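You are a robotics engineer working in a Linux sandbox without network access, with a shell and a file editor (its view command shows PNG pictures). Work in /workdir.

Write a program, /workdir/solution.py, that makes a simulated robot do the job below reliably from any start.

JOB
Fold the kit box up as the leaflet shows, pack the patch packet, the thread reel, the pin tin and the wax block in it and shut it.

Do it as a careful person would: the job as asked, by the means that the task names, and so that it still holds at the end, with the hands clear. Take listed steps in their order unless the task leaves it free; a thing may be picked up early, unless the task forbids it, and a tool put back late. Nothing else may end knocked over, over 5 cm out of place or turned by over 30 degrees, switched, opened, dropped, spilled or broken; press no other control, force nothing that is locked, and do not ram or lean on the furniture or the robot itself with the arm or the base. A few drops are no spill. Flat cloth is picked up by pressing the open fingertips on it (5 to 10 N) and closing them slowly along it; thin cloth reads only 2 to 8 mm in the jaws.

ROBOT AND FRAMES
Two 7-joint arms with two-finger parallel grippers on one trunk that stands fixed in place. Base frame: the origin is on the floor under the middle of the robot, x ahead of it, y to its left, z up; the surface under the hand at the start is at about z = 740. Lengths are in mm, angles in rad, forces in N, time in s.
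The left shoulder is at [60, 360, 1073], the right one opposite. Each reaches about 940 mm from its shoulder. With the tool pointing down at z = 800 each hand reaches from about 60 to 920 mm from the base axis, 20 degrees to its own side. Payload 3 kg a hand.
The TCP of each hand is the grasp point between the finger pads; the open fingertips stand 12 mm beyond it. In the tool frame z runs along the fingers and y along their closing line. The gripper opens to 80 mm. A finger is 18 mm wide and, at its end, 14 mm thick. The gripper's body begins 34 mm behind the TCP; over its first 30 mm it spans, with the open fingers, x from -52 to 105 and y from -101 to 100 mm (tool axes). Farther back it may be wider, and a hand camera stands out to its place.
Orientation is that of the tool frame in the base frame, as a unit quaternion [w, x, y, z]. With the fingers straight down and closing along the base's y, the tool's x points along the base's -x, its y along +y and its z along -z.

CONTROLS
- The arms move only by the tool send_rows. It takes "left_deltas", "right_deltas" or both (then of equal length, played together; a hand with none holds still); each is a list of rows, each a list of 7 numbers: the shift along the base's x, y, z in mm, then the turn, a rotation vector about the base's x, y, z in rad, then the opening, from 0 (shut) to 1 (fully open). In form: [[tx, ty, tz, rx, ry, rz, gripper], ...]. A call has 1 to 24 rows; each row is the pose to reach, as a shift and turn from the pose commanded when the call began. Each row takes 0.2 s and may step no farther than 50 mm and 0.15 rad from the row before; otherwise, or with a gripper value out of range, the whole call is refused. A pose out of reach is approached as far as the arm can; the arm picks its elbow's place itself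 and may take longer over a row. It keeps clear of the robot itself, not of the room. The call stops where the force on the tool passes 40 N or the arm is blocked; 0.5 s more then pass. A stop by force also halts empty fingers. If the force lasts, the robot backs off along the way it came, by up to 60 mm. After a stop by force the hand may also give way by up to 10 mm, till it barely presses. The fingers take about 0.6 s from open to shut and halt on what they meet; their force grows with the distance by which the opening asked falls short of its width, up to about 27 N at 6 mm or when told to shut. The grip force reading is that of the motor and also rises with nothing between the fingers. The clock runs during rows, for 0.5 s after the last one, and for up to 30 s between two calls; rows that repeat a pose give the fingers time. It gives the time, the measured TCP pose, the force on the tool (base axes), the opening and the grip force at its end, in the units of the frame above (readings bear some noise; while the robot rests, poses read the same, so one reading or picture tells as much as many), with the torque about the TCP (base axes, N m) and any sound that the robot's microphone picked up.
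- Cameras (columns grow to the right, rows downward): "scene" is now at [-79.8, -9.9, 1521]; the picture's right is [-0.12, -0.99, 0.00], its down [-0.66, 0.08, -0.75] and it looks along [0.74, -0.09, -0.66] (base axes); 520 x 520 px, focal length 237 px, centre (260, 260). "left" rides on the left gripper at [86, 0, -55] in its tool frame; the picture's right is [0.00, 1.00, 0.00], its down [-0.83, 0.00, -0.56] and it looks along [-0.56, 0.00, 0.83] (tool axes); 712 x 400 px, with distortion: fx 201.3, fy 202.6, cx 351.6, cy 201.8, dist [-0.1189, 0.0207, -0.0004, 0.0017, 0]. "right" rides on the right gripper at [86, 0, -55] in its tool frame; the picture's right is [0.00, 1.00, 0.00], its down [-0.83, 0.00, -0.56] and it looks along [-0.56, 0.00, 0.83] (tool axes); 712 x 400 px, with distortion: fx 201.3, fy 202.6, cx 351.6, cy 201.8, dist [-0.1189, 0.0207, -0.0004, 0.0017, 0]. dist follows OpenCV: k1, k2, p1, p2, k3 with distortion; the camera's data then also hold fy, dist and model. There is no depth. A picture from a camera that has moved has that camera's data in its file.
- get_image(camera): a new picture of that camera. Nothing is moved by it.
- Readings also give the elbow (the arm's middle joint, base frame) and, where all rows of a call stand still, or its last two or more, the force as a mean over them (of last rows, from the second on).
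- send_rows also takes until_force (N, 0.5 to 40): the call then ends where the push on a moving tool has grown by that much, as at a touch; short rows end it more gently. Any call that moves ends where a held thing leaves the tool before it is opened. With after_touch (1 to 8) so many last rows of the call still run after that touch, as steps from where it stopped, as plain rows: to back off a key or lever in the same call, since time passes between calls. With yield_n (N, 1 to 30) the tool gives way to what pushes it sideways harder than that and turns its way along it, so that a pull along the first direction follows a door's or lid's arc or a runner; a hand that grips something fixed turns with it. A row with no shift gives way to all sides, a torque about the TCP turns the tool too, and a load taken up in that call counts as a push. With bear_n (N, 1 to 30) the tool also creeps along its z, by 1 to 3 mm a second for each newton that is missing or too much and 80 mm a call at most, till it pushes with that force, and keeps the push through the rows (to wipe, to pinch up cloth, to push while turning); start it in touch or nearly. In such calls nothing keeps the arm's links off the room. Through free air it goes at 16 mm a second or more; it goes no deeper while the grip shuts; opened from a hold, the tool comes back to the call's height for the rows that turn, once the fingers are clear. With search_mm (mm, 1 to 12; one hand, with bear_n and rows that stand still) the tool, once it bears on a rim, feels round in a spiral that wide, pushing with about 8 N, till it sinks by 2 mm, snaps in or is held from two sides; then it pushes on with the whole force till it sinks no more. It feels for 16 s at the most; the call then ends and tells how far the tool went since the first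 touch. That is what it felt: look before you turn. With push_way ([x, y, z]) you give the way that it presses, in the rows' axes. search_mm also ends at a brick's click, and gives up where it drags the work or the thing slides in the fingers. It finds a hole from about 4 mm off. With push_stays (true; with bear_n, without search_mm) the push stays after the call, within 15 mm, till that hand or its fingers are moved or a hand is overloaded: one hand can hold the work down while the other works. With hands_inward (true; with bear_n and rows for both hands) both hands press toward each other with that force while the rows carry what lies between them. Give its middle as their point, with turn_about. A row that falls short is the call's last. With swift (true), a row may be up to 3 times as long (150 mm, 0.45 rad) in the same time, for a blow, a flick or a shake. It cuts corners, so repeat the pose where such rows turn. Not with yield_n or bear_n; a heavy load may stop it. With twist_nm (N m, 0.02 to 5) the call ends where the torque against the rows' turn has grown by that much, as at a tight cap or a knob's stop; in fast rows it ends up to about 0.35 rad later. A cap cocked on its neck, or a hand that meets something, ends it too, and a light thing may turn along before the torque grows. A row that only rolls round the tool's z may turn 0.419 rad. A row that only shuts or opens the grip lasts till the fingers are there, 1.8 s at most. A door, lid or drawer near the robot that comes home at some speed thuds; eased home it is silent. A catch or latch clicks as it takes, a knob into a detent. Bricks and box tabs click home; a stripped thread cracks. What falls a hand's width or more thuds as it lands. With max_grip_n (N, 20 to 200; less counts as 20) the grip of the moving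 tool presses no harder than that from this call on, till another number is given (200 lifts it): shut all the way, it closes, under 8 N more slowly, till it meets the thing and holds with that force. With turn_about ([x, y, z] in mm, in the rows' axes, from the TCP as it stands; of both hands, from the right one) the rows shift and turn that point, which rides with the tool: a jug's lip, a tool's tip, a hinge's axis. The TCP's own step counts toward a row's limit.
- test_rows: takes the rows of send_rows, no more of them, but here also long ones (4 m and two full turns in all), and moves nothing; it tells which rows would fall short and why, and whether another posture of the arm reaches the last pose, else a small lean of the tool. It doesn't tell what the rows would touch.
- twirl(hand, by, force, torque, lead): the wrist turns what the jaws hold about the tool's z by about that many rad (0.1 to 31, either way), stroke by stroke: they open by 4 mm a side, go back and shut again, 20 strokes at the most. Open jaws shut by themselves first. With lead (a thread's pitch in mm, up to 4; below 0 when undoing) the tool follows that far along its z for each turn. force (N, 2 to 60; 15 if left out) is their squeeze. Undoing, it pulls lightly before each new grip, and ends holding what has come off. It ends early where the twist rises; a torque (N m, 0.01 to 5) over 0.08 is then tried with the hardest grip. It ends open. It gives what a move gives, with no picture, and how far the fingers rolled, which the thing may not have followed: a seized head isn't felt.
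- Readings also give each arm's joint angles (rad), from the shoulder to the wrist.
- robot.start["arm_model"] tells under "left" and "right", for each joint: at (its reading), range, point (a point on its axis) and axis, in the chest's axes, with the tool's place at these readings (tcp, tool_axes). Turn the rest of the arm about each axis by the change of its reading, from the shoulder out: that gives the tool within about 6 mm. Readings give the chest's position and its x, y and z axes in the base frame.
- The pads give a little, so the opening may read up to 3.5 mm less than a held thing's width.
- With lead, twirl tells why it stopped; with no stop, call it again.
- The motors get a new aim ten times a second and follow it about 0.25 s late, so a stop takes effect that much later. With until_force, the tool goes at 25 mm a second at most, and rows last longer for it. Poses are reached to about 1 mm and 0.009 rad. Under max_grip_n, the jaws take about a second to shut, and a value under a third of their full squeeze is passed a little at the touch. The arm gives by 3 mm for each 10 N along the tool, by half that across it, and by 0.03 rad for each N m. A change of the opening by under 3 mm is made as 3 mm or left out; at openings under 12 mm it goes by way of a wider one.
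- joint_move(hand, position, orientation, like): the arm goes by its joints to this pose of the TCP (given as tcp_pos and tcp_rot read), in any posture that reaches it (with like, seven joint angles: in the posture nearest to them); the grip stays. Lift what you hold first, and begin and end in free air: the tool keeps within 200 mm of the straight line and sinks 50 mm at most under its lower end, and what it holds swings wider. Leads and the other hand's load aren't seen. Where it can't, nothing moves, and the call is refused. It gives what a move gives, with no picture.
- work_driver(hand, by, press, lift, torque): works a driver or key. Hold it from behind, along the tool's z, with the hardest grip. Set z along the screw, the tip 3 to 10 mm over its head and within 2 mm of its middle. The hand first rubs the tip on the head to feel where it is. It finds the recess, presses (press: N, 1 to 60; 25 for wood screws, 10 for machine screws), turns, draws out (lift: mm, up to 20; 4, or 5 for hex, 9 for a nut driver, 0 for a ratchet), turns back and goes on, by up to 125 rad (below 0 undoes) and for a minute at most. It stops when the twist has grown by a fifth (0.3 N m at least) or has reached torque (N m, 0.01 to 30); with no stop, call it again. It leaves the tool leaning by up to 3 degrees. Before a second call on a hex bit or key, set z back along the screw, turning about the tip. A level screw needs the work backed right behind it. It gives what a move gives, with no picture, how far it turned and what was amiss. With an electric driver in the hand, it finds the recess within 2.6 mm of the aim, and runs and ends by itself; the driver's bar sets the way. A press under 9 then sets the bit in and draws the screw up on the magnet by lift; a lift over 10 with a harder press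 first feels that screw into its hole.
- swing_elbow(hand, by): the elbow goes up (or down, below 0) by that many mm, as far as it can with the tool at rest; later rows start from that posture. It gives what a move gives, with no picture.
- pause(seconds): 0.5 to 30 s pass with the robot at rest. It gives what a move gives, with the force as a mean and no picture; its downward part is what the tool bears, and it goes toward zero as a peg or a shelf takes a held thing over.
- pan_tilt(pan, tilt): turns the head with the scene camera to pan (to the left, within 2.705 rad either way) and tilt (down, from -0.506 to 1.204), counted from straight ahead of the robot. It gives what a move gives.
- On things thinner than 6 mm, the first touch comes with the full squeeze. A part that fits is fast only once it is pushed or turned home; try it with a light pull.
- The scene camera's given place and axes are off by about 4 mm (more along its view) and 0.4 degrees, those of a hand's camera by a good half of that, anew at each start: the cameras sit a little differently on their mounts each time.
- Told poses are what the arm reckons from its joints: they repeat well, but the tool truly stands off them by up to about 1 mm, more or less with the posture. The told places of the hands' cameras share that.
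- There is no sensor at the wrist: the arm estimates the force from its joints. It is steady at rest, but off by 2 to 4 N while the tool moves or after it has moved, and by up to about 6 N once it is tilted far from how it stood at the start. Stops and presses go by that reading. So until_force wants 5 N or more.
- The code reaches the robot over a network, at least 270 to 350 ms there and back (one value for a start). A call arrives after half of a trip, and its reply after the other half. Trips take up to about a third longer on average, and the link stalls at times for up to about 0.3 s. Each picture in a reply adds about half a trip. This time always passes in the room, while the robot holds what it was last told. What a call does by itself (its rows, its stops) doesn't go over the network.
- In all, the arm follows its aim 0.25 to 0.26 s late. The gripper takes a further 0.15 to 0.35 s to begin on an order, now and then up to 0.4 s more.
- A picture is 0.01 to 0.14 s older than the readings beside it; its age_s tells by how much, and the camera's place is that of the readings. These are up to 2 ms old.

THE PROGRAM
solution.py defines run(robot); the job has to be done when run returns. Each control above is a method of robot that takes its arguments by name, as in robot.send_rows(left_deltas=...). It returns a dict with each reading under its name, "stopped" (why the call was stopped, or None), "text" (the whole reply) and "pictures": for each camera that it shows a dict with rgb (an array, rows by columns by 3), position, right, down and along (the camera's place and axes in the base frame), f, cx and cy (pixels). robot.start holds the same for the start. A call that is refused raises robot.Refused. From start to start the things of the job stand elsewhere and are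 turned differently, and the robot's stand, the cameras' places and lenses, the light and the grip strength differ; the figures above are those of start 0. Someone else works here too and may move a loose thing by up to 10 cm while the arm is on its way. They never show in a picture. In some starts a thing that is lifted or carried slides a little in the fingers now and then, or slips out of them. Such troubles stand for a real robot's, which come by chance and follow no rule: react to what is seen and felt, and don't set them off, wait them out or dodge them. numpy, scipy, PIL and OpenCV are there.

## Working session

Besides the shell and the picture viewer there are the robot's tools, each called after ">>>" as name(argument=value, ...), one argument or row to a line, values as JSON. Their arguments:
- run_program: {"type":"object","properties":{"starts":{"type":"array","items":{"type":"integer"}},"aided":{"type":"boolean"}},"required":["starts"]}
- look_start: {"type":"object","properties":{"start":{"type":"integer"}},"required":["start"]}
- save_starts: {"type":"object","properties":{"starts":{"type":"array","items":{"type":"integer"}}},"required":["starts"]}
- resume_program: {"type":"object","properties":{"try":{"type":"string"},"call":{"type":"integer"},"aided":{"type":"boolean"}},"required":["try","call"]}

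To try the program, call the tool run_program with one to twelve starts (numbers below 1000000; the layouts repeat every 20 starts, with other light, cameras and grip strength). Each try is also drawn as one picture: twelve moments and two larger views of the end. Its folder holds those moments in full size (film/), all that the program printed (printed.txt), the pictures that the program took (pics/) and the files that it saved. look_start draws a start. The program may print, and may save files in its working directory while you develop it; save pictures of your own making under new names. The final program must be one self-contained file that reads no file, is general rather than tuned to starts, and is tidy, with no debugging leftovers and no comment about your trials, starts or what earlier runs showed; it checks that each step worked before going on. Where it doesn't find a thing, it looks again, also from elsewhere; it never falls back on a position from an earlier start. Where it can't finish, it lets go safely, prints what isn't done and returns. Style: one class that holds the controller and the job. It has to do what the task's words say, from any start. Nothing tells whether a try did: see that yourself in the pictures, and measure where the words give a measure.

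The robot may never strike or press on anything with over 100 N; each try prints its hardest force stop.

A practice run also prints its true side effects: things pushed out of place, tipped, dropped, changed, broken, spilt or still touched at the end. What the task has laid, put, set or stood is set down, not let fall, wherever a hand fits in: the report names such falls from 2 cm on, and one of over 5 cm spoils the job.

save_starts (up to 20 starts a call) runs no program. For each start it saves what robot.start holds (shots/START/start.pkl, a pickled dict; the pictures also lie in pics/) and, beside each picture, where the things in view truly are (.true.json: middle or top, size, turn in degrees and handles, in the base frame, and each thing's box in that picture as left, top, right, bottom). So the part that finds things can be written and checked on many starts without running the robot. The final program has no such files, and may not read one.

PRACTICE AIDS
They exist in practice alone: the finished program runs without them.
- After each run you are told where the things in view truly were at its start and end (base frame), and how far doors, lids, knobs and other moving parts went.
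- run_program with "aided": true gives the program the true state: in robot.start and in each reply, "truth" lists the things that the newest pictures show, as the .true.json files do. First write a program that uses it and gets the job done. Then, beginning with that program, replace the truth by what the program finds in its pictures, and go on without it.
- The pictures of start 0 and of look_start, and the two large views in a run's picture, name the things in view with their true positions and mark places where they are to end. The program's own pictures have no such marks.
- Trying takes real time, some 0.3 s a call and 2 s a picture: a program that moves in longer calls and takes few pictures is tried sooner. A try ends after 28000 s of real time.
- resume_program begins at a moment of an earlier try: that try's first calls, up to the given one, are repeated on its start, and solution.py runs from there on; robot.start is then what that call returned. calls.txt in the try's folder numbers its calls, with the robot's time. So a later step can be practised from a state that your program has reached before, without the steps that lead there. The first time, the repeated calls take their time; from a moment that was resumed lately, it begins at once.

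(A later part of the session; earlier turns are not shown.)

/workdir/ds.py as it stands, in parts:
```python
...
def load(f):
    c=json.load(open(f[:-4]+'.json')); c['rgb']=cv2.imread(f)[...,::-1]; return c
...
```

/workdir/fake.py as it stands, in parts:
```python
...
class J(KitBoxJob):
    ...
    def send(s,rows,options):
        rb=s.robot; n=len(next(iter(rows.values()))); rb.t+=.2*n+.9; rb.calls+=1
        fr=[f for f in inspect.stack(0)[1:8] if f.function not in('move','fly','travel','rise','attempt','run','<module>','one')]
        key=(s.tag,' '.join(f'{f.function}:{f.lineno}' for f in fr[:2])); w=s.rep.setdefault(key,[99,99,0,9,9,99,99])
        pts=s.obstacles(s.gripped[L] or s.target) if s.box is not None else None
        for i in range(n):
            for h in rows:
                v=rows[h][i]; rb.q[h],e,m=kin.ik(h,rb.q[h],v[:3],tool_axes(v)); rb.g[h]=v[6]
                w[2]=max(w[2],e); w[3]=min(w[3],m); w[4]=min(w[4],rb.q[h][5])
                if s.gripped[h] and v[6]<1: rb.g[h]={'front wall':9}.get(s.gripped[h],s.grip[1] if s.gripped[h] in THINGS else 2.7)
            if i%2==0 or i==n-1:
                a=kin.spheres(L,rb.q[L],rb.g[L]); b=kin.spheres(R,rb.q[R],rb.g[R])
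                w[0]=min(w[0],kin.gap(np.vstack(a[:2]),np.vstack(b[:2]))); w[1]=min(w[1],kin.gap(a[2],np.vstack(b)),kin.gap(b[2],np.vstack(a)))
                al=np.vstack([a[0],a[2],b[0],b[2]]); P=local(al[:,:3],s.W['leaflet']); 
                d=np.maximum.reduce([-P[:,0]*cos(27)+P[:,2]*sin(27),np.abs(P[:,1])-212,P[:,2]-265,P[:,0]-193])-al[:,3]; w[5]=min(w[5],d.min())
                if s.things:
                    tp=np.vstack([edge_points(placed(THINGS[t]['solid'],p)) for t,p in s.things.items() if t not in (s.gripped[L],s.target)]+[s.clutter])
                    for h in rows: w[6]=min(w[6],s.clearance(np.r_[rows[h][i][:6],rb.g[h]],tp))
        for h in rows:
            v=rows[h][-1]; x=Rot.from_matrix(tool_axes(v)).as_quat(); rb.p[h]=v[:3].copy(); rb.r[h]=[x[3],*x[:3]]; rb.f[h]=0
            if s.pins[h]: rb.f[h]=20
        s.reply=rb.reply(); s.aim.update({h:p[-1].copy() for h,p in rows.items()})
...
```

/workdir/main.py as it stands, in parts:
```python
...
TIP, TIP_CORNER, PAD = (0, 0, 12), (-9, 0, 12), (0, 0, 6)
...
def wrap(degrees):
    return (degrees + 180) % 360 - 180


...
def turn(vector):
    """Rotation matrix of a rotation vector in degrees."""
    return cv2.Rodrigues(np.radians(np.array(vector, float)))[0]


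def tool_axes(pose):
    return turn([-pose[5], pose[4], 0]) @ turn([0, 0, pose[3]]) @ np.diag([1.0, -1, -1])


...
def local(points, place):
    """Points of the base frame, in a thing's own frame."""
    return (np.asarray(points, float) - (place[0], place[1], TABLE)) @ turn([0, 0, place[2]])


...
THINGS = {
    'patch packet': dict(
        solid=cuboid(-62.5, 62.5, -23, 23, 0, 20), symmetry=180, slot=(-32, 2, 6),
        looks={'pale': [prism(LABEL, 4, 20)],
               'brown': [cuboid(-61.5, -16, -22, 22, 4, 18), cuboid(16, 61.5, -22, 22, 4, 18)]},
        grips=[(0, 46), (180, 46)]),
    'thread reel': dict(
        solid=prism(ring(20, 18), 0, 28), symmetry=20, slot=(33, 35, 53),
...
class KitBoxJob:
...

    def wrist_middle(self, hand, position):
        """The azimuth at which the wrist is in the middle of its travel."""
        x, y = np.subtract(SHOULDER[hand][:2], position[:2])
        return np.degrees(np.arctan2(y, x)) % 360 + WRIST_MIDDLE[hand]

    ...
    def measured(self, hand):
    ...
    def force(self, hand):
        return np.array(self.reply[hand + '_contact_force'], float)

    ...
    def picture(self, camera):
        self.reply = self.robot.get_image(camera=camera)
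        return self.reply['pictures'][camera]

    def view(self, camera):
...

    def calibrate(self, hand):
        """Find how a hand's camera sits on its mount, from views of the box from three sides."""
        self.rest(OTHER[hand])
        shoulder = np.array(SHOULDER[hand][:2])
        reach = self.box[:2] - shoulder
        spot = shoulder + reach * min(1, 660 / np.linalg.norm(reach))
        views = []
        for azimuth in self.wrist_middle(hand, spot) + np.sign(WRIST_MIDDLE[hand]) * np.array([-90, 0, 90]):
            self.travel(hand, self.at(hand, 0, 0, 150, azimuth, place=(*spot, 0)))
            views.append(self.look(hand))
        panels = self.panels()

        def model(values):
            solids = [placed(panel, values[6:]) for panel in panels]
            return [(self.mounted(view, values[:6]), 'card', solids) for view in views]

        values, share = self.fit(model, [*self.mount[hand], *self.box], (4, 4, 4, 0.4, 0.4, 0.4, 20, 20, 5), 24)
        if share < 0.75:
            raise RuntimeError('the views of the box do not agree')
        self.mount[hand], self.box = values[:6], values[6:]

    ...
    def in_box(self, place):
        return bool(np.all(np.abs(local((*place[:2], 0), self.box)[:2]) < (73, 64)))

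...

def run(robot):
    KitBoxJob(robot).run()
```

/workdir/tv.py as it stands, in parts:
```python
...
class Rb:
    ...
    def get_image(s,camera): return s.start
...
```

```bash
cd /workdir && cat > dev.py <<'E'


# ---- development only ----
import pickle, base64, zlib, time, inspect, traceback
np.set_printoptions(precision=1, suppress=True, linewidth=250)
STATE, OPT = '@STATE@', '@OPT@'
LOG, MOV = open('log.txt', 'w'), open('moves.txt', 'w')


def log(*a, to=(LOG, MOV)):
    for f in to:
        f.write(' '.join(' '.join(map(str, a)).replace('[ ', '[').replace('. ', ' ').replace('.]', ']').split()) + '\n'); f.flush()


def print(*a):
    log('!!', *a)


def short(n):
    return ''.join(w[0] for w in n.split()).upper()


class Spy:
    def __init__(s, robot):
        s.robot, s.start, s.Refused, s.T, s.t, s.last = robot, robot.start, robot.Refused, {}, robot.start['t'], []
        s.note(robot.start)

    def note(s, r):
        s.t = r.get('t', s.t)
        s.last = r.get('truth', s.last)
        s.T.update({t['name']: t for t in s.last})

    def __getattr__(s, name):
        def call(**k):
            r = getattr(s.robot, name)(**k)
            s.note(r)
            return r
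        return call


class Dev(KitBoxJob):
    pics, states, tag = [], [], ''

    def true(s, n):
        t = s.robot.T.get(n)
        return None if t is None else np.array([*t['centre'][:2], t['yaw']])

    def folds(s):
        return ' '.join(f"{short(t['name'][8:])}{t['now']:.0f}" for t in s.robot.last if t['name'].startswith('kit box ') and abs(t.get('now', 0)) > 2)

    def err(s, p, n, sym=360):
        t = s.true(n)
        if t is None or p is None:
            return None
        e = p - t
        e[2] = (e[2] + sym / 2) % sym - sym / 2
        return e

    def where(s):
        return '<'.join(f'{f.function}:{f.lineno}' for f in [f for f in inspect.stack(0)[2:9] if f.function not in ('move', 'fly', 'travel', 'rise', 'attempt', 'run', 'look', 'view', 'picture')][:2])

    def send(s, rows, options):
        super().send(rows, options)
        r, o = s.reply, []
        box = s.true('kit box') if s.robot.last else s.box
        box = np.zeros(3) if box is None else box
        B = turn([0, 0, -box[2]])
        for h in (L, R):
            if h in rows or s.pins[h]:
                m = s.measured(h)
                o.append(f"{h[0]}{local(m[:3] + tool_axes(m) @ TIP, box)} e{(B @ (m - s.aim[h])[:3])} F{(B @ s.force(h)).round()} w{r[h + '_width']}")
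                if h in rows and (np.abs(m - s.aim[h])[:3].max() > 12 or np.abs(m - s.aim[h])[3:6].max() > 4) and not r['stopped']:
                    log('  off', s.where(), h, (m - s.aim[h])[:6], to=[LOG])
        log(f"{r['t']:.1f}", s.where(), *o, r['stopped'] or '', r.get('heard') or '', '|', box, s.folds(), to=[MOV])
        if r['stopped'] or r.get('heard'):
            log('  ', f"{r['t']:.1f}", s.where(), (r['stopped'] or '')[:60], r.get('heard') or '', to=[LOG])

    def state(s):
        return pickle.dumps({k: v for k, v in s.__dict__.items() if k not in ('robot', 'reply', 'bare', 'clutter')})

    def picture(s, camera):
        p = super().picture(camera)
        s.pics.append(dict(cam=camera, tag=s.tag, where=s.where(), position=p['position'], state=s.state(), T=dict(s.robot.T), seen=[t['name'] for t in s.robot.last],
                           reply={k: v for k, v in s.reply.items() if k not in ('pictures', 'text', 'truth')}))
        return p

    def fit(s, *a, **k):
        r = super().fit(*a, **k)
        s.share = r[1]
        return r

    def fit_box(s, view, place, *a):
        ok = super().fit_box(view, place, *a)
        e = s.err(s.box, 'kit box')
        bad = not ok or (e is not None and (np.abs(e[:2]).max() > 2 or abs(e[2]) > 1))
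        log(f'  p{len(s.pics) - 1} box', e if e is not None else s.box, f'{s.share:.2f}', '' if ok else 'NOFIT', to=(LOG, MOV) if bad else [MOV])
        if OPT.get('trust') and e is not None and s.mount[L].any() and (not ok or np.abs(e).max() > 3):
            s.box, ok = s.true('kit box'), True
        return ok

    def angle(s, view, panel, *a):
        seen, t = super().angle(view, panel, *a), s.robot.T.get('kit box ' + panel, {}).get('now')
        log(f'  p{len(s.pics) - 1} {panel} seen {seen:.0f} true {t}')
        if OPT.get('trust') and t is not None:
            seen = s.fold[panel] = t
        return seen

    def fit_thing(s, view, name, place, *a):
        r = super().fit_thing(view, name, place, *a)
        log(f'  p{len(s.pics) - 1} {name} fit', s.err(r[0], name, THINGS[name]['symmetry']), f'{r[1]:.2f}', to=[MOV])
        return r

    def find_thing(s, views, name, *a):
        ok = super().find_thing(views, name, *a)
        e = s.err(s.things.get(name), name, THINGS[name]['symmetry'])
        bad = not ok or (e is not None and (np.abs(e[:2]).max() > 3 or (abs(e[2]) > 6 and name != 'thread reel')))
        log(f'  p{len(s.pics) - 1} {name}', s.things.get(name), e, '' if ok else 'NOT SEEN', to=(LOG, MOV) if bad else [MOV])
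        return ok

    def attempt(s, step, *a, **k):
        s.tag = step.__name__ + ' ' + ' '.join(map(str, a))
        s.states.append(dict(tag=s.tag, t=s.robot.t, index=s.index, state=s.state(), more=dict(bare=s.bare, clutter=s.clutter)))
        pickle.dump(s.states, open('states.pkl', 'wb'))
        if s.index == OPT.get('stop'):
            raise SystemExit
        log(f'#{s.index} t={s.robot.t:.0f} {s.tag}')
        ok = super().attempt(step, *a, **{**k, **OPT.get('attempt', {})})
        s.index += 1
        if step.__name__ == 'calibrate':
            log('   mount', s.mount[a[0]], s.err(s.box, 'kit box'), f'{s.share:.2f}')
        elif step.__name__ == 'pack' and s.robot.last:
            log('  ', *[f"{n[:3]}{local((*t['centre'][:2], t['centre'][2]), s.true('kit box'))} y{wrap(t['yaw'] - s.true('kit box')[2]):.0f} t{t['tilt']}" for n, t in s.robot.T.items() if n in THINGS and s.in_box(t['centre'])])
        elif step.__name__ != 'rest':
            log('  ', s.true('kit box') if s.robot.last else s.box, s.folds())
        pickle.dump(s.pics, open('pics.pkl', 'wb'))
        return ok

    index = 0

    def steps(s):
        return super().steps()[s.index:]


def run(robot):
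    job = Dev(Spy(robot))
    if STATE:
        job.__dict__.update(pickle.loads(zlib.decompress(base64.b64decode(STATE))))
    try:
        exec(OPT.get('code', 'job.run()'), globals(), dict(job=job))
    except SystemExit:
        pass
    except Exception:
        log(traceback.format_exc())
        LOG.write(traceback.format_exc())
    pickle.dump(job.pics, open('pics.pkl', 'wb'))
    LOG.flush()
E
cat > mk.py <<'E'
"""mk.py [trust] [stop=N] [tries=N] [from=RUN:INDEX] [code=FILE] -> solution.py (dev build)"""
import sys,glob,pickle,base64,zlib
opt={}; state=''
for a in sys.argv[1:]:
    k,_,v=a.partition('=')
    if k=='trust': opt[k]=1
    elif k=='stop': opt[k]=int(v)
    elif k=='tries': opt['attempt']={'tries':int(v)}
    elif k=='code': opt[k]=open(v).read()
    elif k=='from':
        run,i=v.split(':'); d=glob.glob(f'runs/{run}*')[0]; S=[s for s in pickle.load(open(d+'/states.pkl','rb')) if s['index']==int(i)][0]
        st={**pickle.loads(S['state']),**S['more'],'index':int(i)}; state=base64.b64encode(zlib.compress(pickle.dumps(st))).decode()
        call=[l.split() for l in open(d+'/calls.txt')]; c=min(call,key=lambda l:abs(float(l[1])-S['t']))
        print('resume',d[5:],'call',c,S['tag'],S['t'])
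m=open('main.py').read(); m=m[:m.index('def run(robot)')]
open('solution.py','w').write(m+open('dev.py').read().replace("'@STATE@'",repr(state)).replace("'@OPT@'",repr(opt)))
E
python3 mk.py trust && python3 -c "import ast;ast.parse(open('solution.py').read())"
```

```text
(no output)
```

>>> run_program(
  starts=[10],
  aided=true,
)

```text
start 10: the program ran to its end; ended at 5 s after 3 calls; force stops 0; side effects: none; picture: runs/039_start10/film.png
truly, at the start (base frame, mm): kit box middle [600.0, -53.0, 741.0], turned 161.0 degrees; patch packet middle [672.0, 293.0, 750.0], turned 21.0 degrees; kit box inside top [599.0, -55.0, 743.0], turned 161.0 degrees; thread reel middle [442.0, 164.0, 754.0], turned -60.0 degrees; pin tin middle [540.0, 354.0, 749.0], turned -16.0 degrees; wax block middle [595.0, 202.0, 749.0], turned -26.0 degrees; kit box left back ear middle [671.0, -191.0, 741.0], turned to 0.0 degrees (shut 90.0, open 0.0); kit box back wall middle [565.0, -155.0, 741.0], turned to -0.0 degrees (shut 90.0, open 0.0); kit box left lid wing middle [627.0, -287.0, 741.0], turned to 0.0 degrees (shut 90.0, open 0.0); kit box left side middle [706.0, -90.0, 741.0], turned to 0.0 degrees (shut 90.0, open 0.0); kit box lid middle [532.0, -251.0, 741.0], turned to 0.0 degrees (shut 90.0, open 0.0); kit box right front ear middle [529.0, 85.0, 741.0], turned to -0.0 degrees (shut 90.0, open 0.0); kit box right back ear middle [459.0, -118.0, 741.0], turned to 0.0 degrees (shut 90.0, open 0.0); box leaflet middle [894.0, -45.0, 873.0], turned -88.0 degrees; kit box right lid wing middle [435.0, -221.0, 741.0], turned to 0.0 degrees (shut 90.0, open 0.0); kit box left front ear middle [741.0, 12.0, 741.0], turned to -0.0 degrees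 (shut 90.0, open 0.0)
truly, at the end (base frame, mm): kit box middle [600.0, -53.0, 741.0], turned 161.0 degrees; patch packet middle [672.0, 293.0, 750.0], turned 21.0 degrees; kit box inside top [599.0, -55.0, 743.0], turned 161.0 degrees; thread reel middle [442.0, 164.0, 754.0], turned -60.0 degrees; pin tin middle [540.0, 354.0, 749.0], turned -16.0 degrees; wax block middle [595.0, 202.0, 749.0], turned -26.0 degrees; folded teal t-shirt middle [444.0, 586.0, 791.0], turned -90.0 degrees; kit box lid flap middle [500.0, -343.0, 741.0], turned to 0.0 degrees (shut 90.0, open 0.0); folded teal t-shirt middle [446.0, 592.0, 771.0], turned -89.0 degrees; folded teal t-shirt middle [434.0, 586.0, 750.0], turned -91.0 degrees; cone dish middle [528.0, -558.0, 745.0], turned -90.0 degrees; kit box right lid wing middle [435.0, -221.0, 741.0], turned to 0.0 degrees (shut 90.0, open 0.0); kit box lid middle [532.0, -251.0, 741.0], turned to 0.0 degrees (shut 90.0, open 0.0); felt pad middle [618.0, -558.0, 746.0], turned -90.0 degrees; cone dish middle [508.0, -643.0, 745.0], turned -90.0 degrees; kit box left lid wing middle [627.0, -287.0, 741.0], turned to 0.0 degrees (shut 90.0, open 0.0)
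truly, parts that move: kit box left back ear turns from 90 (shut) to 0 (open) degrees: 0 at the start, 0 to 0 on the way, 0 at the end; kit box back wall turns from 90 (shut) to 0 (open) degrees: -0 at the start, -0 to -0 on the way, -0 at the end; kit box left lid wing turns from 90 (shut) to 0 (open) degrees: 0 at the start, 0 to 0 on the way, 0 at the end; kit box left side turns from 90 (shut) to 0 (open) degrees: 0 at the start, 0 to 0 on the way, 0 at the end; kit box lid turns from 90 (shut) to 0 (open) degrees: 0 at the start, 0 to 0 on the way, 0 at the end; kit box right front ear turns from 90 (shut) to 0 (open) degrees: -0 at the start, -0 to -0 on the way, -0 at the end; kit box right back ear turns from 90 (shut) to 0 (open) degrees: 0 at the start, 0 to 0 on the way, 0 at the end; kit box right lid wing turns from 90 (shut) to 0 (open) degrees: 0 at the start, 0 to 0 on the way, 0 at the end
```

```bash
cd /workdir && cat runs/039*/log.txt | tail -30; cat runs/039*/printed.txt
```

```text
#0 t=0 find_box
Traceback (most recent call last): File "solution.py", line 1384, in run exec(OPT.get('code', 'job.run()'), globals(), dict(job=job)) ~~~~^^^^^^^^^^^^^^^^^^^^^^^^^^^^^^^^^^^^^^^^^^^^^^^^^^^^^^^^ File "<string>", line 1, in <module> File "solution.py", line 1229, in run while steps and self.attempt(*steps[0][1:]): ~~~~~~~~~~~~^^^^^^^^^^^^^^^ File "solution.py", line 1362, in attempt ok = super().attempt(step, *a, **{**k, **OPT.get('attempt', {})}) File "solution.py", line 1199, in attempt step(*arguments) ~~~~^^^^^^^^^^^^ File "solution.py", line 607, in find_box view = self.view('scene') File "solution.py", line 369, in view view['seen'] &= 1 - self.outline(view, self.hands_in_view(camera), grow=4) ~~~~~~~~~~~~~~~~~~^^^^^^^^ File "solution.py", line 395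, in hands_in_view pose = self.measured(hand) File "solution.py", line 202, in measured w, x, y, z = self.reply[hand + '_tcp_rot'] ~~~~~~~~~~^^^^^^^^^^^^^^^^^^^ KeyError: 'left_tcp_rot'
Traceback (most recent call last):
  File "solution.py", line 1384, in run
    exec(OPT.get('code', 'job.run()'), globals(), dict(job=job))
    ~~~~^^^^^^^^^^^^^^^^^^^^^^^^^^^^^^^^^^^^^^^^^^^^^^^^^^^^^^^^
  File "<string>", line 1, in <module>
  File "solution.py", line 1229, in run
    while steps and self.attempt(*steps[0][1:]):
                    ~~~~~~~~~~~~^^^^^^^^^^^^^^^
  File "solution.py", line 1362, in attempt
    ok = super().attempt(step, *a, **{**k, **OPT.get('attempt', {})})
  File "solution.py", line 1199, in attempt
    step(*arguments)
    ~~~~^^^^^^^^^^^^
  File "solution.py", line 607, in find_box
    view = self.view('scene')
  File "solution.py", line 369, in view
    view['seen'] &= 1 - self.outline(view, self.hands_in_view(camera), grow=4)
                                           ~~~~~~~~~~~~~~~~~~^^^^^^^^
  File "solution.py", line 395, in hands_in_view
    pose = self.measured(hand)
  File "solution.py", line 202, in measured
    w, x, y, z = self.reply[hand + '_tcp_rot']
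                 ~~~~~~~~~~^^^^^^^^^^^^^^^^^^^
KeyError: 'left_tcp_rot'
```

```bash
cd /workdir && python3 - <<'E'
s=open('main.py').read()
s=s.replace("""        self.reply = self.robot.get_image(camera=camera)
        return self.reply['pictures'][camera]
""","""        return self.robot.get_image(camera=camera)['pictures'][camera]
""")
open('main.py','w').write(s)
s=open('dev.py').read()
s=s.replace("""        log(traceback.format_exc())
        LOG.write(traceback.format_exc())""","""        LOG.write(''.join(traceback.format_exc().splitlines(True)[-9:]))""")
open('dev.py','w').write(s)
E
python3 mk.py trust
```

```text
(no output)
```

>>> run_program(
  starts=[10],
  aided=true,
)

```text
start 10: the program ran to its end; ended at 611 s after 284 calls; force stops 2, the hardest at 52 N; side effects: none; picture: runs/040_start10/film.png
truly, at the start (base frame, mm): kit box middle [600.0, -53.0, 741.0], turned 161.0 degrees; patch packet middle [672.0, 293.0, 750.0], turned 21.0 degrees; kit box inside top [599.0, -55.0, 743.0], turned 161.0 degrees; thread reel middle [442.0, 164.0, 754.0], turned -60.0 degrees; pin tin middle [540.0, 354.0, 749.0], turned -16.0 degrees; wax block middle [595.0, 202.0, 749.0], turned -26.0 degrees; kit box left back ear middle [671.0, -191.0, 741.0], turned to 0.0 degrees (shut 90.0, open 0.0); kit box back wall middle [565.0, -155.0, 741.0], turned to -0.0 degrees (shut 90.0, open 0.0); kit box left lid wing middle [627.0, -287.0, 741.0], turned to 0.0 degrees (shut 90.0, open 0.0); kit box left side middle [706.0, -90.0, 741.0], turned to 0.0 degrees (shut 90.0, open 0.0); kit box lid middle [532.0, -251.0, 741.0], turned to 0.0 degrees (shut 90.0, open 0.0); kit box right front ear middle [529.0, 85.0, 741.0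], turned to -0.0 degrees (shut 90.0, open 0.0); kit box right back ear middle [459.0, -118.0, 741.0], turned to 0.0 degrees (shut 90.0, open 0.0); box leaflet middle [894.0, -45.0, 873.0], turned -88.0 degrees; kit box right lid wing middle [435.0, -221.0, 741.0], turned to 0.0 degrees (shut 90.0, open 0.0); kit box left front ear middle [741.0, 12.0, 741.0], turned to -0.0 degrees (shut 90.0, open 0.0)
truly, at the end (base frame, mm): kit box middle [505.0, -127.0, 742.0], turned 178.0 degrees; patch packet middle [672.0, 293.0, 750.0], turned 21.0 degrees; kit box inside top [505.0, -129.0, 743.0], turned 178.0 degrees; thread reel middle [441.0, 219.0, 754.0], turned -60.0 degrees; pin tin middle [540.0, 354.0, 749.0], turned -16.0 degrees; wax block middle [681.0, 178.0, 749.0], turned -31.0 degrees; folded teal t-shirt middle [444.0, 586.0, 791.0], turned -90.0 degrees; kit box lid flap middle [494.0, -434.0, 742.0], turned to 0.0 degrees (shut 90.0, open 0.0); kit box right lid wing middle [396.0, -336.0, 742.0], turned to 0.1 degrees (shut 90.0, open 0.0); kit box lid middle [497.0, -336.0, 741.0], turned to 0.0 degrees (shut 90.0, open 0.0); folded teal t-shirt middle [446.0, 592.0, 771.0], turned -89.0 degrees; folded teal t-shirt middle [434.0, 586.0, 750.0], turned -91.0 degrees; kit box right back ear middle [398.0, -224.0, 767.0], turned to -38.5 degrees (shut 90.0, open 0.0); cone dish middle [528.0, -558.0, 745.0], turned -90.0 degrees; kit box left lid wing middle [599.0, -344.0, 742.0], turned to 1.4 degrees (shut 90.0, open 0.0); kit box back wall middle [501.0, -235.0, 741.0], turned to -0.0 degrees (shut 90.0, open 0.0)
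truly, parts that move: kit box left back ear turns from 90 (shut) to 0 (open) degrees: 0 at the start, -68.1 to 0.1 on the way, -38.6 at the end; kit box back wall turns from 90 (shut) to 0 (open) degrees: -0 at the start, -0 to 5.3 on the way, -0 at the end; kit box left lid wing turns from 90 (shut) to 0 (open) degrees: 0 at the start, 0 to 1.4 on the way, 1.4 at the end; kit box left side turns from 90 (shut) to 0 (open) degrees: 0 at the start, 0 to 157.6 on the way, 91.9 at the end; kit box lid turns from 90 (shut) to 0 (open) degrees: 0 at the start, 0 to 0 on the way, 0 at the end; kit box right front ear turns from 90 (shut) to 0 (open) degrees: -0 at the start, -68.2 to 163.1 on the way, 87.9 at the end; kit box right back ear turns from 90 (shut) to 0 (open) degrees: 0 at the start, -68.1 to 0 on the way, -38.5 at the end; kit box right lid wing turns from 90 (shut) to 0 (open) degrees: 0 at the start, 0 to 0.1 on the way, 0.1 at the end
```

```bash
cd /workdir; cat $(ls -d runs/* | tail -1)/log.txt | cut -c1-220
```

```text
#0 t=0 find_box
p0 box [-0.8 2.3 -0.3] 1.00
[600 -53 161]
#1 t=5 calibrate right
p1 box [4.4 3.9 -0.2] 0.75
p2 box [-1.2 5.8 -0.5] 0.80
p3 box [-3.3 0.5 -0.2] 0.83
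mount [-1.8 -0.9 -3.4 -0.2 0.1 0 ] [0.2 1.2 -0.2] 0.95
#2 t=18 calibrate left
p4 box [-3.7 5.7 0.2] 0.96
p5 box [4.5 4.8 0.2] 0.99
p6 box [3.3 -4 0.2] 0.98
mount [-4.4 1.4 1.8 0.2 0.1 0 ] [-0.4 0.8 0.2] 0.98
#3 t=38 clear_table
p8 wax block [593.3 201.1 25.4] [-1.7 -0.9 -8.6]
[600 -53 161]
#4 t=109 turn_box
p20 right side seen 28 true 26.1
p23 right side seen 48 true 46.0
[501 -137 178]
#5 t=205 fold_side left
p27 left side seen 28 true 26.2
p30 left side seen 94 true 94.2
[501 -136 179] LBE-38 LFE-38 LS94 RS50
#6 t=288 fold_side right
off set_up:338<fold_side:1040 left [247.6 -4.1 -0.4 0.4 -0.2 0.1]
off set_up:338<fold_side:1040 left [248.1 -3.8 -0.2 0.4 -0.1 0.1]
off set_up:338<fold_side:1040 left [248.1 -3.8 -0.2 0.4 -0.1 0.1]
!! fold_side right: the left hand falls short of its aim
off let_go:1191<<module>:1 left [-0.4 0.3 -12.1 0 0 0 ]
p33 box [-2.1 -1.6 -0.2] 0.95
p33 right side seen 94 true 94.2
[502 -136 179] RBE-38 LBE-38 RFE-38 RS94 LS94
#7 t=346 fold_ear left -1
p36 left front ear seen 80 true 83.9
[502 -136 179] RBE-38 LBE-38 LFE84 LS92
#8 t=392 fold_ear right -1
p38 right front ear seen 84 true 85.5
[502 -136 179] RBE-38 RFE86 LBE-38 RS91 LFE84
#9 t=423 fold_front
p41 inner wall seen 26 true 23.1
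496.1 fold_front:1084<<module>:1 stopped in row 12 (left hand): the held thing left the tool;
!! fold_front : stopped in row 12 (left hand): the held thing left the tool; the commanded pose is now the measured one
p43 box [-1.3 0.6 0.1] 0.30 NOFIT
off fold_front:1083<<module>:1 left [0.9 -1.5 12.2 -0.1 -0.1 -0.5]
545.2 fold_front:1083<<module>:1 stopped in row 4 (left hand): the force on the tool passed i
!! fold_front : stopped in row 4 (left hand): the force on the tool passed its limit at 52 N (the readings are from after the stop); the commanded pose is now the measured one
p44 box [-1 0 0] 0.55 NOFIT
p45 box [0 0 0] 0.24 NOFIT
591.9 fold_front:1083<<module>:1 stopped in row 4 (left hand): the force on the tool passed i
!! fold_front : stopped in row 4 (left hand): the force on the tool passed its limit at 50 N (the readings are from after the stop); the commanded pose is now the measured one
[505 -127 178] IW77 WT25 RFE88 FW52 LBE-39 LFE89 RS91 LS92
#10 t=598 rest right
#11 t=607 rest left
!! Not done: fold the front wall, draw the box on, fold the right back ear, fold the left back ear, fold the left wing, fold the right wing, fold the flap, fold the back wall, pack the patch packet, pack the thread reel,
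```

```bash
cd /workdir; ls runs | tail -3; grep -n "" runs/040*/moves.txt | sed -n '/#9 /,/!! fold_front/p' | cut -c1-230 | sed 's/<<module>:1//; s/r\[-55[^|]*|/|/'
```

```text
038_start10
039_start10
040_start10
257:#9 t=423 fold_front
258:425.9 set_up:337<fold_front:1062 r[ 1.2 165.3 10 ] e[0 0.3 0.8] F[-1 2 -1] w79.7 | [502 -136 179] RBE-38 RFE86 LBE-38 RS91 LFE84
259:427.4 set_up:337<fold_front:1062 r[ 1.3 166 105.2] e[0.1 1 0.2] F[-2 1 0] w79.7 | [502 -136 179] RFE86 RS91 RBE-38 LBE-38 LFE84
260:429.3 set_up:337<fold_front:1062 r[-1.2 334.1 150.3] e[0.6 0.1 0.3] F[-0 0 1] w79.7 | [502 -136 179] RFE86 RS91 LFE84 LS92 RBE-38
261:432.7 set_up:338<fold_front:1062 l[ 18 -221 129.2] e[-0.6 -0.1 -0.8] F[2 -0 -2] w0.0 | [502 -136 179] RFE86 LFE84
262:p39 box [-0.7 0.9 0.1] 0.89
263:439.1 pin:314<set_up:343 r[-22 277.1 150.5] e[-0.1 0.1 0.5] F[1 2 0] w79.7 | [502 -136 179] RFE86 LFE84
264:441.2 pin:314<set_up:343 r[-54.4 93.4 104.4] e[0 -0.6 -0.6] F[-1 0 1] w79.7 | [502 -136 179] LBE-38 LS92 RBE-38 RFE86
265:442.9 pin:315<set_up:343 r[-53.9 94.2 11.8] e[0.6 0.1 -0.2] F[-1 -0 1] w79.7 | [502 -136 179] LBE-38 LS92 RBE-38 RS91 LFE84
266:446.4 pin:319<set_up:343 r[-54.3 93.8 3.4] e[0.2 -0.2 6.1] F[4 3 17] w79.9 | [502 -136 179] LBE-38 LS92 RBE-38 RS91 LFE84
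267:447.7 pin:322<set_up:343 r[-54.3 93.7 3.3] e[0.2 -0.3 8.4] F[6 4 23] w79.9 | [502 -136 179] LBE-38 LS92 RBE-38 RS91 LFE84
268:p40 box [-0.4 0.5 -0.1] 0.83
269:450.0 lift_edge:898<fold_front:1064 l[ 19.6 -213.4 13.7] e[0.6 0.6 -0.3] F[0 -1 -2] w0.0 r[-53.4 93.8 3.3] e[0.1 -0.3 8.4] F[5 3 23] w79.9 | [503 -136 179] LBE-38 LS92 RFE86 LFE84
270:452.9 lift_edge:899<fold_front:1064 l[ 19.3 -208.4 -0.1] e[0.3 -0.4 0.6] F[1 -2 -2] w0.0 r[-53.5 93.7 3.3] e[0 -0.4 8.4] F[5 4 23] w79.9 | [503 -136 179] LBE-38 LS92 RFE85 LFE84
271:457.8 lift_edge:904<fold_front:1064 l[ 19.5 -171.4 47.5] e[0.4 -1.3 0.7] F[6 -6 2] w0.0 | [503 -136 179] IW52 LBE-38 WT15 LS92 RFE85 LFE84
272:459.7 lift_edge:906<fold_front:1064 l[ 18.3 -219.4 46.9] e[-0.7 0.1 0.1] F[2 1 -1] w0.0 | [503 -136 179] LBE-38 IW23 LS92 RFE85 RBE-38
273:460.9 lift_edge:907<fold_front:1064 l[ 19 -219.7 104.3] e[0 -0.1 -0.7] F[-1 -2 -3] w0.0 | [503 -136 179] LBE-38 LS92 IW23 RBE-38 RS91
274:462.0 lift_edge:907<fold_front:1064 l[ 18.7 -213.2 129.7] e[-0.3 -0.2 -0.3] F[-0 -2 -3] w0.0 | [503 -136 179] LBE-38 LS92 IW23 RBE-38 RS91 LFE84
275:p41 box [-0.7 0.2 0.2] 0.86
276:p41 inner wall seen 26 true 23.1
277:464.4 fold_front:1080 l[ 19.4 -235.3 14.2] e[-0.1 -0.2 0.2] F[-1 -0 -1] w42.5 | [503 -136 179] LBE-38 IW23 LS92 RBE-38 RFE85
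278:466.5 fold_front:1081 l[ 19.1 -222.2 5 ] e[-0.2 -0.1 0 ] F[1 1 -2] w42.5 | [503 -136 179] LBE-38 IW23 LS92 RFE85 RBE-38
279:468.2 fold_front:1083 l[ 19.3 -216.8 16.1] e[-0 -0.1 -0.1] F[1 -1 -4] w42.3 | [503 -136 179] LBE-38 IW26 WT4 LS92 FW3 RFE85 LFE84
280:470.6 fold_front:1083 l[ 19.9 -201.7 42.3] e[-0.4 -0.4 -0.5] F[1 -1 -3] w42.3 r[-54.1 94 3.3] e[-1.6 -0 8.4] F[2 3 21] w79.7 | [504 -136 179] LBE-38 IW36 WT8 LS91 FW12 RFE85 LFE84
281:473.9 fold_front:1083 l[ 20.2 -160.5 78.8] e[-0 -0.6 0.1] F[1 -2 -4] w42.3 r[-54.1 94 3.3] e[-1.6 -0 8.4] F[2 3 22] w79.7 | [504 -136 179] IW42 LBE-38 WT11 FW40 LS89 RFE86 LFE85
282:476.4 fold_front:1083 l[ 19.8 -121.8 89.5] e[-0.3 0.1 0.4] F[1 -3 -3] w42.3 r[-54.1 94 3.3] e[-1.6 -0 8.4] F[2 3 21] w79.7 | [504 -136 179] IW43 LBE-38 WT11 FW66 RFE88 LS88 LFE88
283:478.9 fold_front:1083 l[19.5 -90 85 ] e[-0.4 0 0.9] F[-1 -3 -1] w42.3 r[-54.2 94 3.3] e[-1.7 -0 8.4] F[3 3 22] w79.7 | [504 -136 179] IW43 WT11 LBE-38 FW86 RFE89 LS88 LFE89
284:480.6 fold_front:1083 l[19.8 -77.1 71.7] e[-0.1 -1.1 0.2] F[0 -5 0] w42.2 r[-54.2 94 3.3] e[-1.7 -0 8.4] F[3 3 22] w79.7 | [504 -136 179] IW55 WT17 LBE-38 FW90 RFE90 LFE90 LS88 RS90
285:482.9 fold_front:1083 l[19.3 -68.8 59.6] e[-0.6 -0 1.3] F[-1 -3 2] w34.7 r[-54.2 94 3.3] e[-1.7 -0 8.4] F[2 4 22] w79.7 | [504 -136 179] WT19 IW70 FW90 LBE-38 RFE90 LFE90 LS88 RS90
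286:484.6 fold_front:1083 l[19.4 -69.4 50.1] e[-0.5 -0.3 1.3] F[1 -1 3] w34.7 r[-54.2 94 3.3] e[-1.7 -0 8.4] F[2 3 22] w79.7 | [504 -136 179] WT20 IW89 FW90 LBE-38 RFE90 LFE90 LS88 RS90
287:486.3 fold_front:1083 l[19.9 -69.6 41.6] e[0.1 1 2 ] F[-0 -1 2] w31.8 r[-54.2 94 3.3] e[-1.7 -0 8.4] F[2 3 22] w79.7 | [504 -136 179] WT20 IW106 FW90 RFE90 LBE-38 LFE90 LS88 RS90
288:488.5 fold_front:1083 l[20.1 -72.5 33.5] e[0.2 1 1.5] F[-0 0 2] w25.0 r[-54.2 94 3.3] e[-1.7 -0 8.4] F[2 3 21] w79.7 | [504 -136 179] IW126 WT18 FW89 RFE90 LBE-38 LFE90 LS89 RS90
289:490.2 fold_front:1083 l[20.1 -74.1 29.6] e[0.2 2.4 1.8] F[0 3 3] w20.1 r[-54.2 93.7 3.3] e[-1.7 -0.3 8.4] F[2 3 22] w79.7 | [504 -136 179] IW135 WT18 FW90 RFE90 LBE-38 LFE90 LS89 RS90
290:492.2 fold_front:1083 l[20.2 -75.3 28.5] e[0.3 4.1 2.9] F[-2 8 3] w16.3 r[-54.1 93.6 3.3] e[-1.6 -0.4 8.4] F[2 1 21] w79.7 | [504 -136 179] IW134 WT25 FW90 RFE90 LBE-38 LFE90 LS89 RS90
291:496.1 fold_front:1084 l[21 -76.8 11.1] e[1.1 4.2 5.1] F[1 1 1] w14.1 r[-53.8 95.8 3.6] e[-1.2 -2.3 8.7] F[-1 -0 2] w79.7 stopped in row 12 (left hand): the held thing left the tool; the commanded pose is now the mea
292:!! fold_front : stopped in row 12 (left hand): the held thing left the tool; the commanded pose is now the measured one
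```

```bash
cd /workdir && sed -n '/#3 /,/#7 /p' runs/040*/moves.txt | cut -c1-200 | sed 's/<<module>:1//' | grep -v " fit " | awk 'NR<=70'
```

```text
#3 t=38 clear_table
44.7 survey:684<clear_table:847 l[195.8 -168.8 290.4] e[0.3 -0.3 0.4] F[1 -1 -1] w0.0 | [600 -53 161]
47.2 survey:684<clear_table:847 l[ 34.9 -224.1 290.2] e[0.1 -0.2 0.2] F[0 1 -0] w0.0 | [600 -53 161]
p8 patch packet [673.1 293.3 22 ] [1.1 0.3 1 ]
p8 thread reel [441.8 163.8 12.5] [-0.2 -0.2 -7.5]
p8 pin tin [538 353.1 163.5] [-2 -0.9 -0.5]
p8 wax block [593.3 201.1 25.4] [-1.7 -0.9 -8.6]
52.4 pick:759<put_aside:839 l[220.4 -152.6 91.6] e[0.2 1 0.1] F[1 -0 1] w58.0 | [600 -53 161]
p9 thread reel [441 165.5 2.5] [-1 1.5 2.5]
54.5 pick:768<put_aside:839 l[221.7 -155.2 34.3] e[0.3 -0.3 -0.2] F[2 1 1] w58.0 | [600 -53 161]
57.2 pick:775<put_aside:839 l[221.6 -155.3 6.3] e[0.2 -0.4 -0.2] F[0 -1 0] w58.0 | [600 -53 161]
59.6 set_jaws:306<pick:779 l[221.6 -155.2 6.5] e[0.2 -0.3 0 ] F[1 -1 0] w40.0 | [600 -53 161]
61.1 pick:781<put_aside:839 l[222 -155.3 40.1] e[0.6 -0.4 -0.4] F[-0 -0 -3] w40.0 | [600 -53 161]
62.7 put_aside:841<clear_table:854 l[240.2 -205.7 40.6] e[-0 0.3 0.1] F[1 1 -2] w40.0 | [600 -53 161]
65.3 set_down:792<put_aside:842 l[240.1 -206.2 7.4] e[-0.1 -0.1 -0.1] F[1 0 -1] w40.0 | [600 -53 161]
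66.4 set_down:801<put_aside:842 l[240.1 -206.6 6.5] e[-0 -0.5 0.5] F[1 0 -1] w40.0 | [600 -53 161]
68.2 set_jaws:306<set_down:802 l[240.1 -206.5 6.5] e[-0.1 -0.4 0.5] F[1 0 -1] w46.1 | [600 -53 161]
70.1 set_down:804<put_aside:842 l[240.6 -206.7 61.1] e[0.4 -0.7 0.1] F[2 1 -3] w46.1 | [600 -53 161]
71.4 pick:757<put_aside:839 l[239.9 -205.9 129.5] e[-0.3 0.1 -0.5] F[-0 -0 -2] w46.1 | [600 -53 161]
75.0 pick:759<put_aside:839 l[ 89.3 -237.9 91 ] e[0.3 0.2 -0.5] F[-0 0 -1] w55.1 | [600 -53 161]
p11 wax block [594.8 203.7 34.3] [-0.2 1.7 0.3]
77.1 pick:768<put_aside:839 l[ 88.9 -241.2 34.1] e[0.4 -0.1 -0.4] F[1 -1 0] w55.1 | [600 -53 161]
79.2 pick:757<put_aside:839 l[ 88.6 -241.1 130.4] e[0.1 -0 0.4] F[0 -1 -2] w55.1 | [600 -53 161]
80.5 pick:759<put_aside:839 l[ 89.1 -241.4 91.6] e[0.6 -0.3 0.1] F[0 -0 -1] w55.1 | [600 -53 161]
p13 wax block [683 175.1 28.6] [-2 2.1 -0.4]
82.3 pick:757<put_aside:839 l[ 89.5 -240.7 130.1] e[1 0.4 0.1] F[-1 -0 -2] w55.1 | [600 -53 161]
85.0 pick:759<put_aside:839 l[ -4.3 -242.8 91.5] e[-0.1 -0.1 0 ] F[-0 -0 -0] w55.1 | [600 -53 161]
p14 wax block [683.1 174.3 28.9] [-1.9 1.3 -0.1]
87.0 pick:768<put_aside:839 l[ -4.6 -241.9 34.7] e[-0.1 0.1 0.2] F[2 0 1] w55.1 | [600 -53 161]
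89.7 pick:775<put_aside:839 l[ -4 -242 6.7] e[0.5 -0 0.2] F[1 1 -0] w55.1 | [600 -53 161]
92.2 set_jaws:306<pick:779 l[ -4 -241.9 6.7] e[0.6 0.1 0.2] F[1 1 -0] w33.2 | [600 -53 161]
93.7 pick:781<put_aside:839 l[ -3.7 -241.5 39.8] e[0.8 0.5 -0.7] F[1 -1 -2] w33.2 | [600 -53 161]
94.8 put_aside:841<clear_table:854 l[ 1 -246.4 40.8] e[0.8 -0.1 0.3] F[1 -1 -1] w33.2 | [600 -53 161]
97.5 set_down:792<put_aside:842 l[ 1 -246.5 8 ] e[0.8 -0.2 0.5] F[2 0 -1] w33.2 | [600 -53 161]
98.6 set_down:801<put_aside:842 l[ 1 -246.5 6.7] e[0.8 -0.2 0.7] F[1 0 -2] w33.2 | [600 -53 161]
100.5 set_jaws:306<set_down:802 l[ 0.7 -246.3 5.9] e[0.5 0.1 -0.1] F[2 0 -1] w42.2 | [600 -53 161]
102.3 set_down:804<put_aside:842 l[ 0.8 -246.7 60.3] e[0.6 -0.3 -0.7] F[3 2 -4] w42.2 | [600 -53 161]
103.8 survey:683<clear_table:847 l[ 1.2 -246.9 160.1] e[1 -0.5 0.1] F[-1 -0 -3] w42.2 | [600 -53 161]
106.5 survey:684<clear_table:847 l[195.7 -168.9 289.8] e[0.2 -0.3 -0.2] F[0 -0 -2] w0.0 | [600 -53 161]
109.0 survey:684<clear_table:847 l[ 35 -224.1 289.9] e[0.2 -0.3 -0.1] F[1 0 -0] w0.0 | [600 -53 161]
p17 patch packet [673.6 293.4 22.1] [1.6 0.4 1.1]
p17 thread reel [441.3 218.4 12.1] [0.3 -0.6 -7.9]
p17 pin tin [538.2 353.4 163.3] [-1.8 -0.6 -0.7]
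p17 wax block [679.6 178.2 33.1] [-1.4 0.2 4.1]
[600 -53 161]
#4 t=109 turn_box
111.9 set_up:337<turn_box:1017 r[34.6 452.8 150.1] e[0.1 -0.1 0.1] F[0 -1 2] w80.1 | [600 -53 161]
115.8 set_up:338<turn_box:1017 l[166.2 -45.6 129.9] e[0.5 -0.5 -0.1] F[-0 -1 -1] w0.0 | [600 -53 161]
p18 box [-0.1 1.1 0.3] 0.99
122.1 pin:314<set_up:343 r[-8 176.9 135.2] e[-0.4 0.1 0.2] F[0 -1 1] w0.0 | [600 -53 161]
123.8 pin:314<set_up:343 r[-24.9 43.8 105.2] e[-0.2 -0.1 0.2] F[0 -1 2] w0.0 | [600 -53 161]
125.5 pin:315<set_up:343 r[-24.4 43.5 12.5] e[0.3 -0.4 0.5] F[-1 -1 1] w0.0 | [600 -53 161]
128.9 pin:319<set_up:343 r[-25 43.6 3.3] e[-0.2 -0.3 6 ] F[2 4 17] w0.0 | [600 -53 161]
130.2 pin:322<set_up:343 r[-25.1 43.6 3.2] e[-0.3 -0.3 8.6] F[4 6 21] w0.0 | [600 -53 161]
p19 box [-0.2 1.9 0.2] 1.00
132.7 lift_edge:898<turn_box:1018 l[165.5 -45.9 13.6] e[0.8 0.3 -0.4] F[0 -1 -3] w0.0 r[-25.3 43.3 3.2] e[-0.5 -0.6 8.6] F[3 5 21] w0.0 | [600 -53 161]
135.6 lift_edge:899<turn_box:1018 l[159.8 -45.5 -0.2] e[0.1 0.4 0.5] F[1 -2 1] w0.0 r[-24.6 43.6 3.2] e[-0.7 -0.6 8.6] F[2 4 20] w0.0 | [601 -53 161]
140.4 lift_edge:904<turn_box:1018 l[128 -44.6 43.6] e[2.7 -1.1 -0.1] F[7 -2 0] w0.0 r[-24.7 43.8 3.2] e[-2.5 -0.4 8.6] F[-1 5 18] w0.0 | [602 -53 160] RS58
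142.3 lift_edge:906<turn_box:1018 l[175.3 -42.4 43.8] e[0.5 0 0.1] F[-1 -0 -0] w0.0 r[-24.9 43.6 3.2] e[-1.2 -0.5 8.6] F[1 4 19] w0.0 | [602 -53 160] RS26
143.6 lift_edge:907<turn_box:1018 l[175.8 -43.1 104.5] e[1 -0.7 -0.5] F[-1 1 0] w0.0 r[-24.9 43.6 3.2] e[-1.2 -0.5 8.6] F[0 4 18] w0.0 | [602 -53 160] RS26
144.7 lift_edge:907<turn_box:1018 l[167.2 -42.3 129.8] e[0.8 0.3 -0.2] F[1 1 -2] w0.0 r[-24.9 43.5 3.2] e[-1.3 -0.6 8.6] F[1 4 19] w0.0 | [602 -53 160] RS26
p20 box [-0.8 1.7 0.4] 0.99
p20 right side seen 28 true 26.1
147.1 set_up:337<turn_box:1019 r[-23.9 43.9 8.5] e[-0.2 -0.3 -0.1] F[-1 -1 0] w0.0 | [602 -53 160] RS26
148.6 set_up:337<turn_box:1019 r[-23.7 44.9 105 ] e[-0.1 0.8 0 ] F[-0 2 0] w0.0 | [602 -53 160] RS26
150.8 set_up:337<turn_box:1019 r[-1.5 244 150.2] e[0 0.2 0.2] F[-1 -1 2] w0.0 | [602 -53 160] RS26
151.9 set_up:338<turn_box:1019 l[167.4 -54.7 130.3] e[0.7 0.4 0.3] F[0 2 1] w0.0 | [602 -53 160] RS26
p21 box [-0.8 1.6 0.6] 1.00
154.8 pin:314<set_up:343 r[-19.9 103.8 105.2] e[-0 0.2 0.2] F[-1 -1 0] w79.7 | [602 -53 160] RS26
156.4 pin:315<set_up:343 r[-19.6 103.7 12.6] e[0.3 0.2 0.6] F[-0 1 1] w79.7 | [602 -53 160] RS26
```

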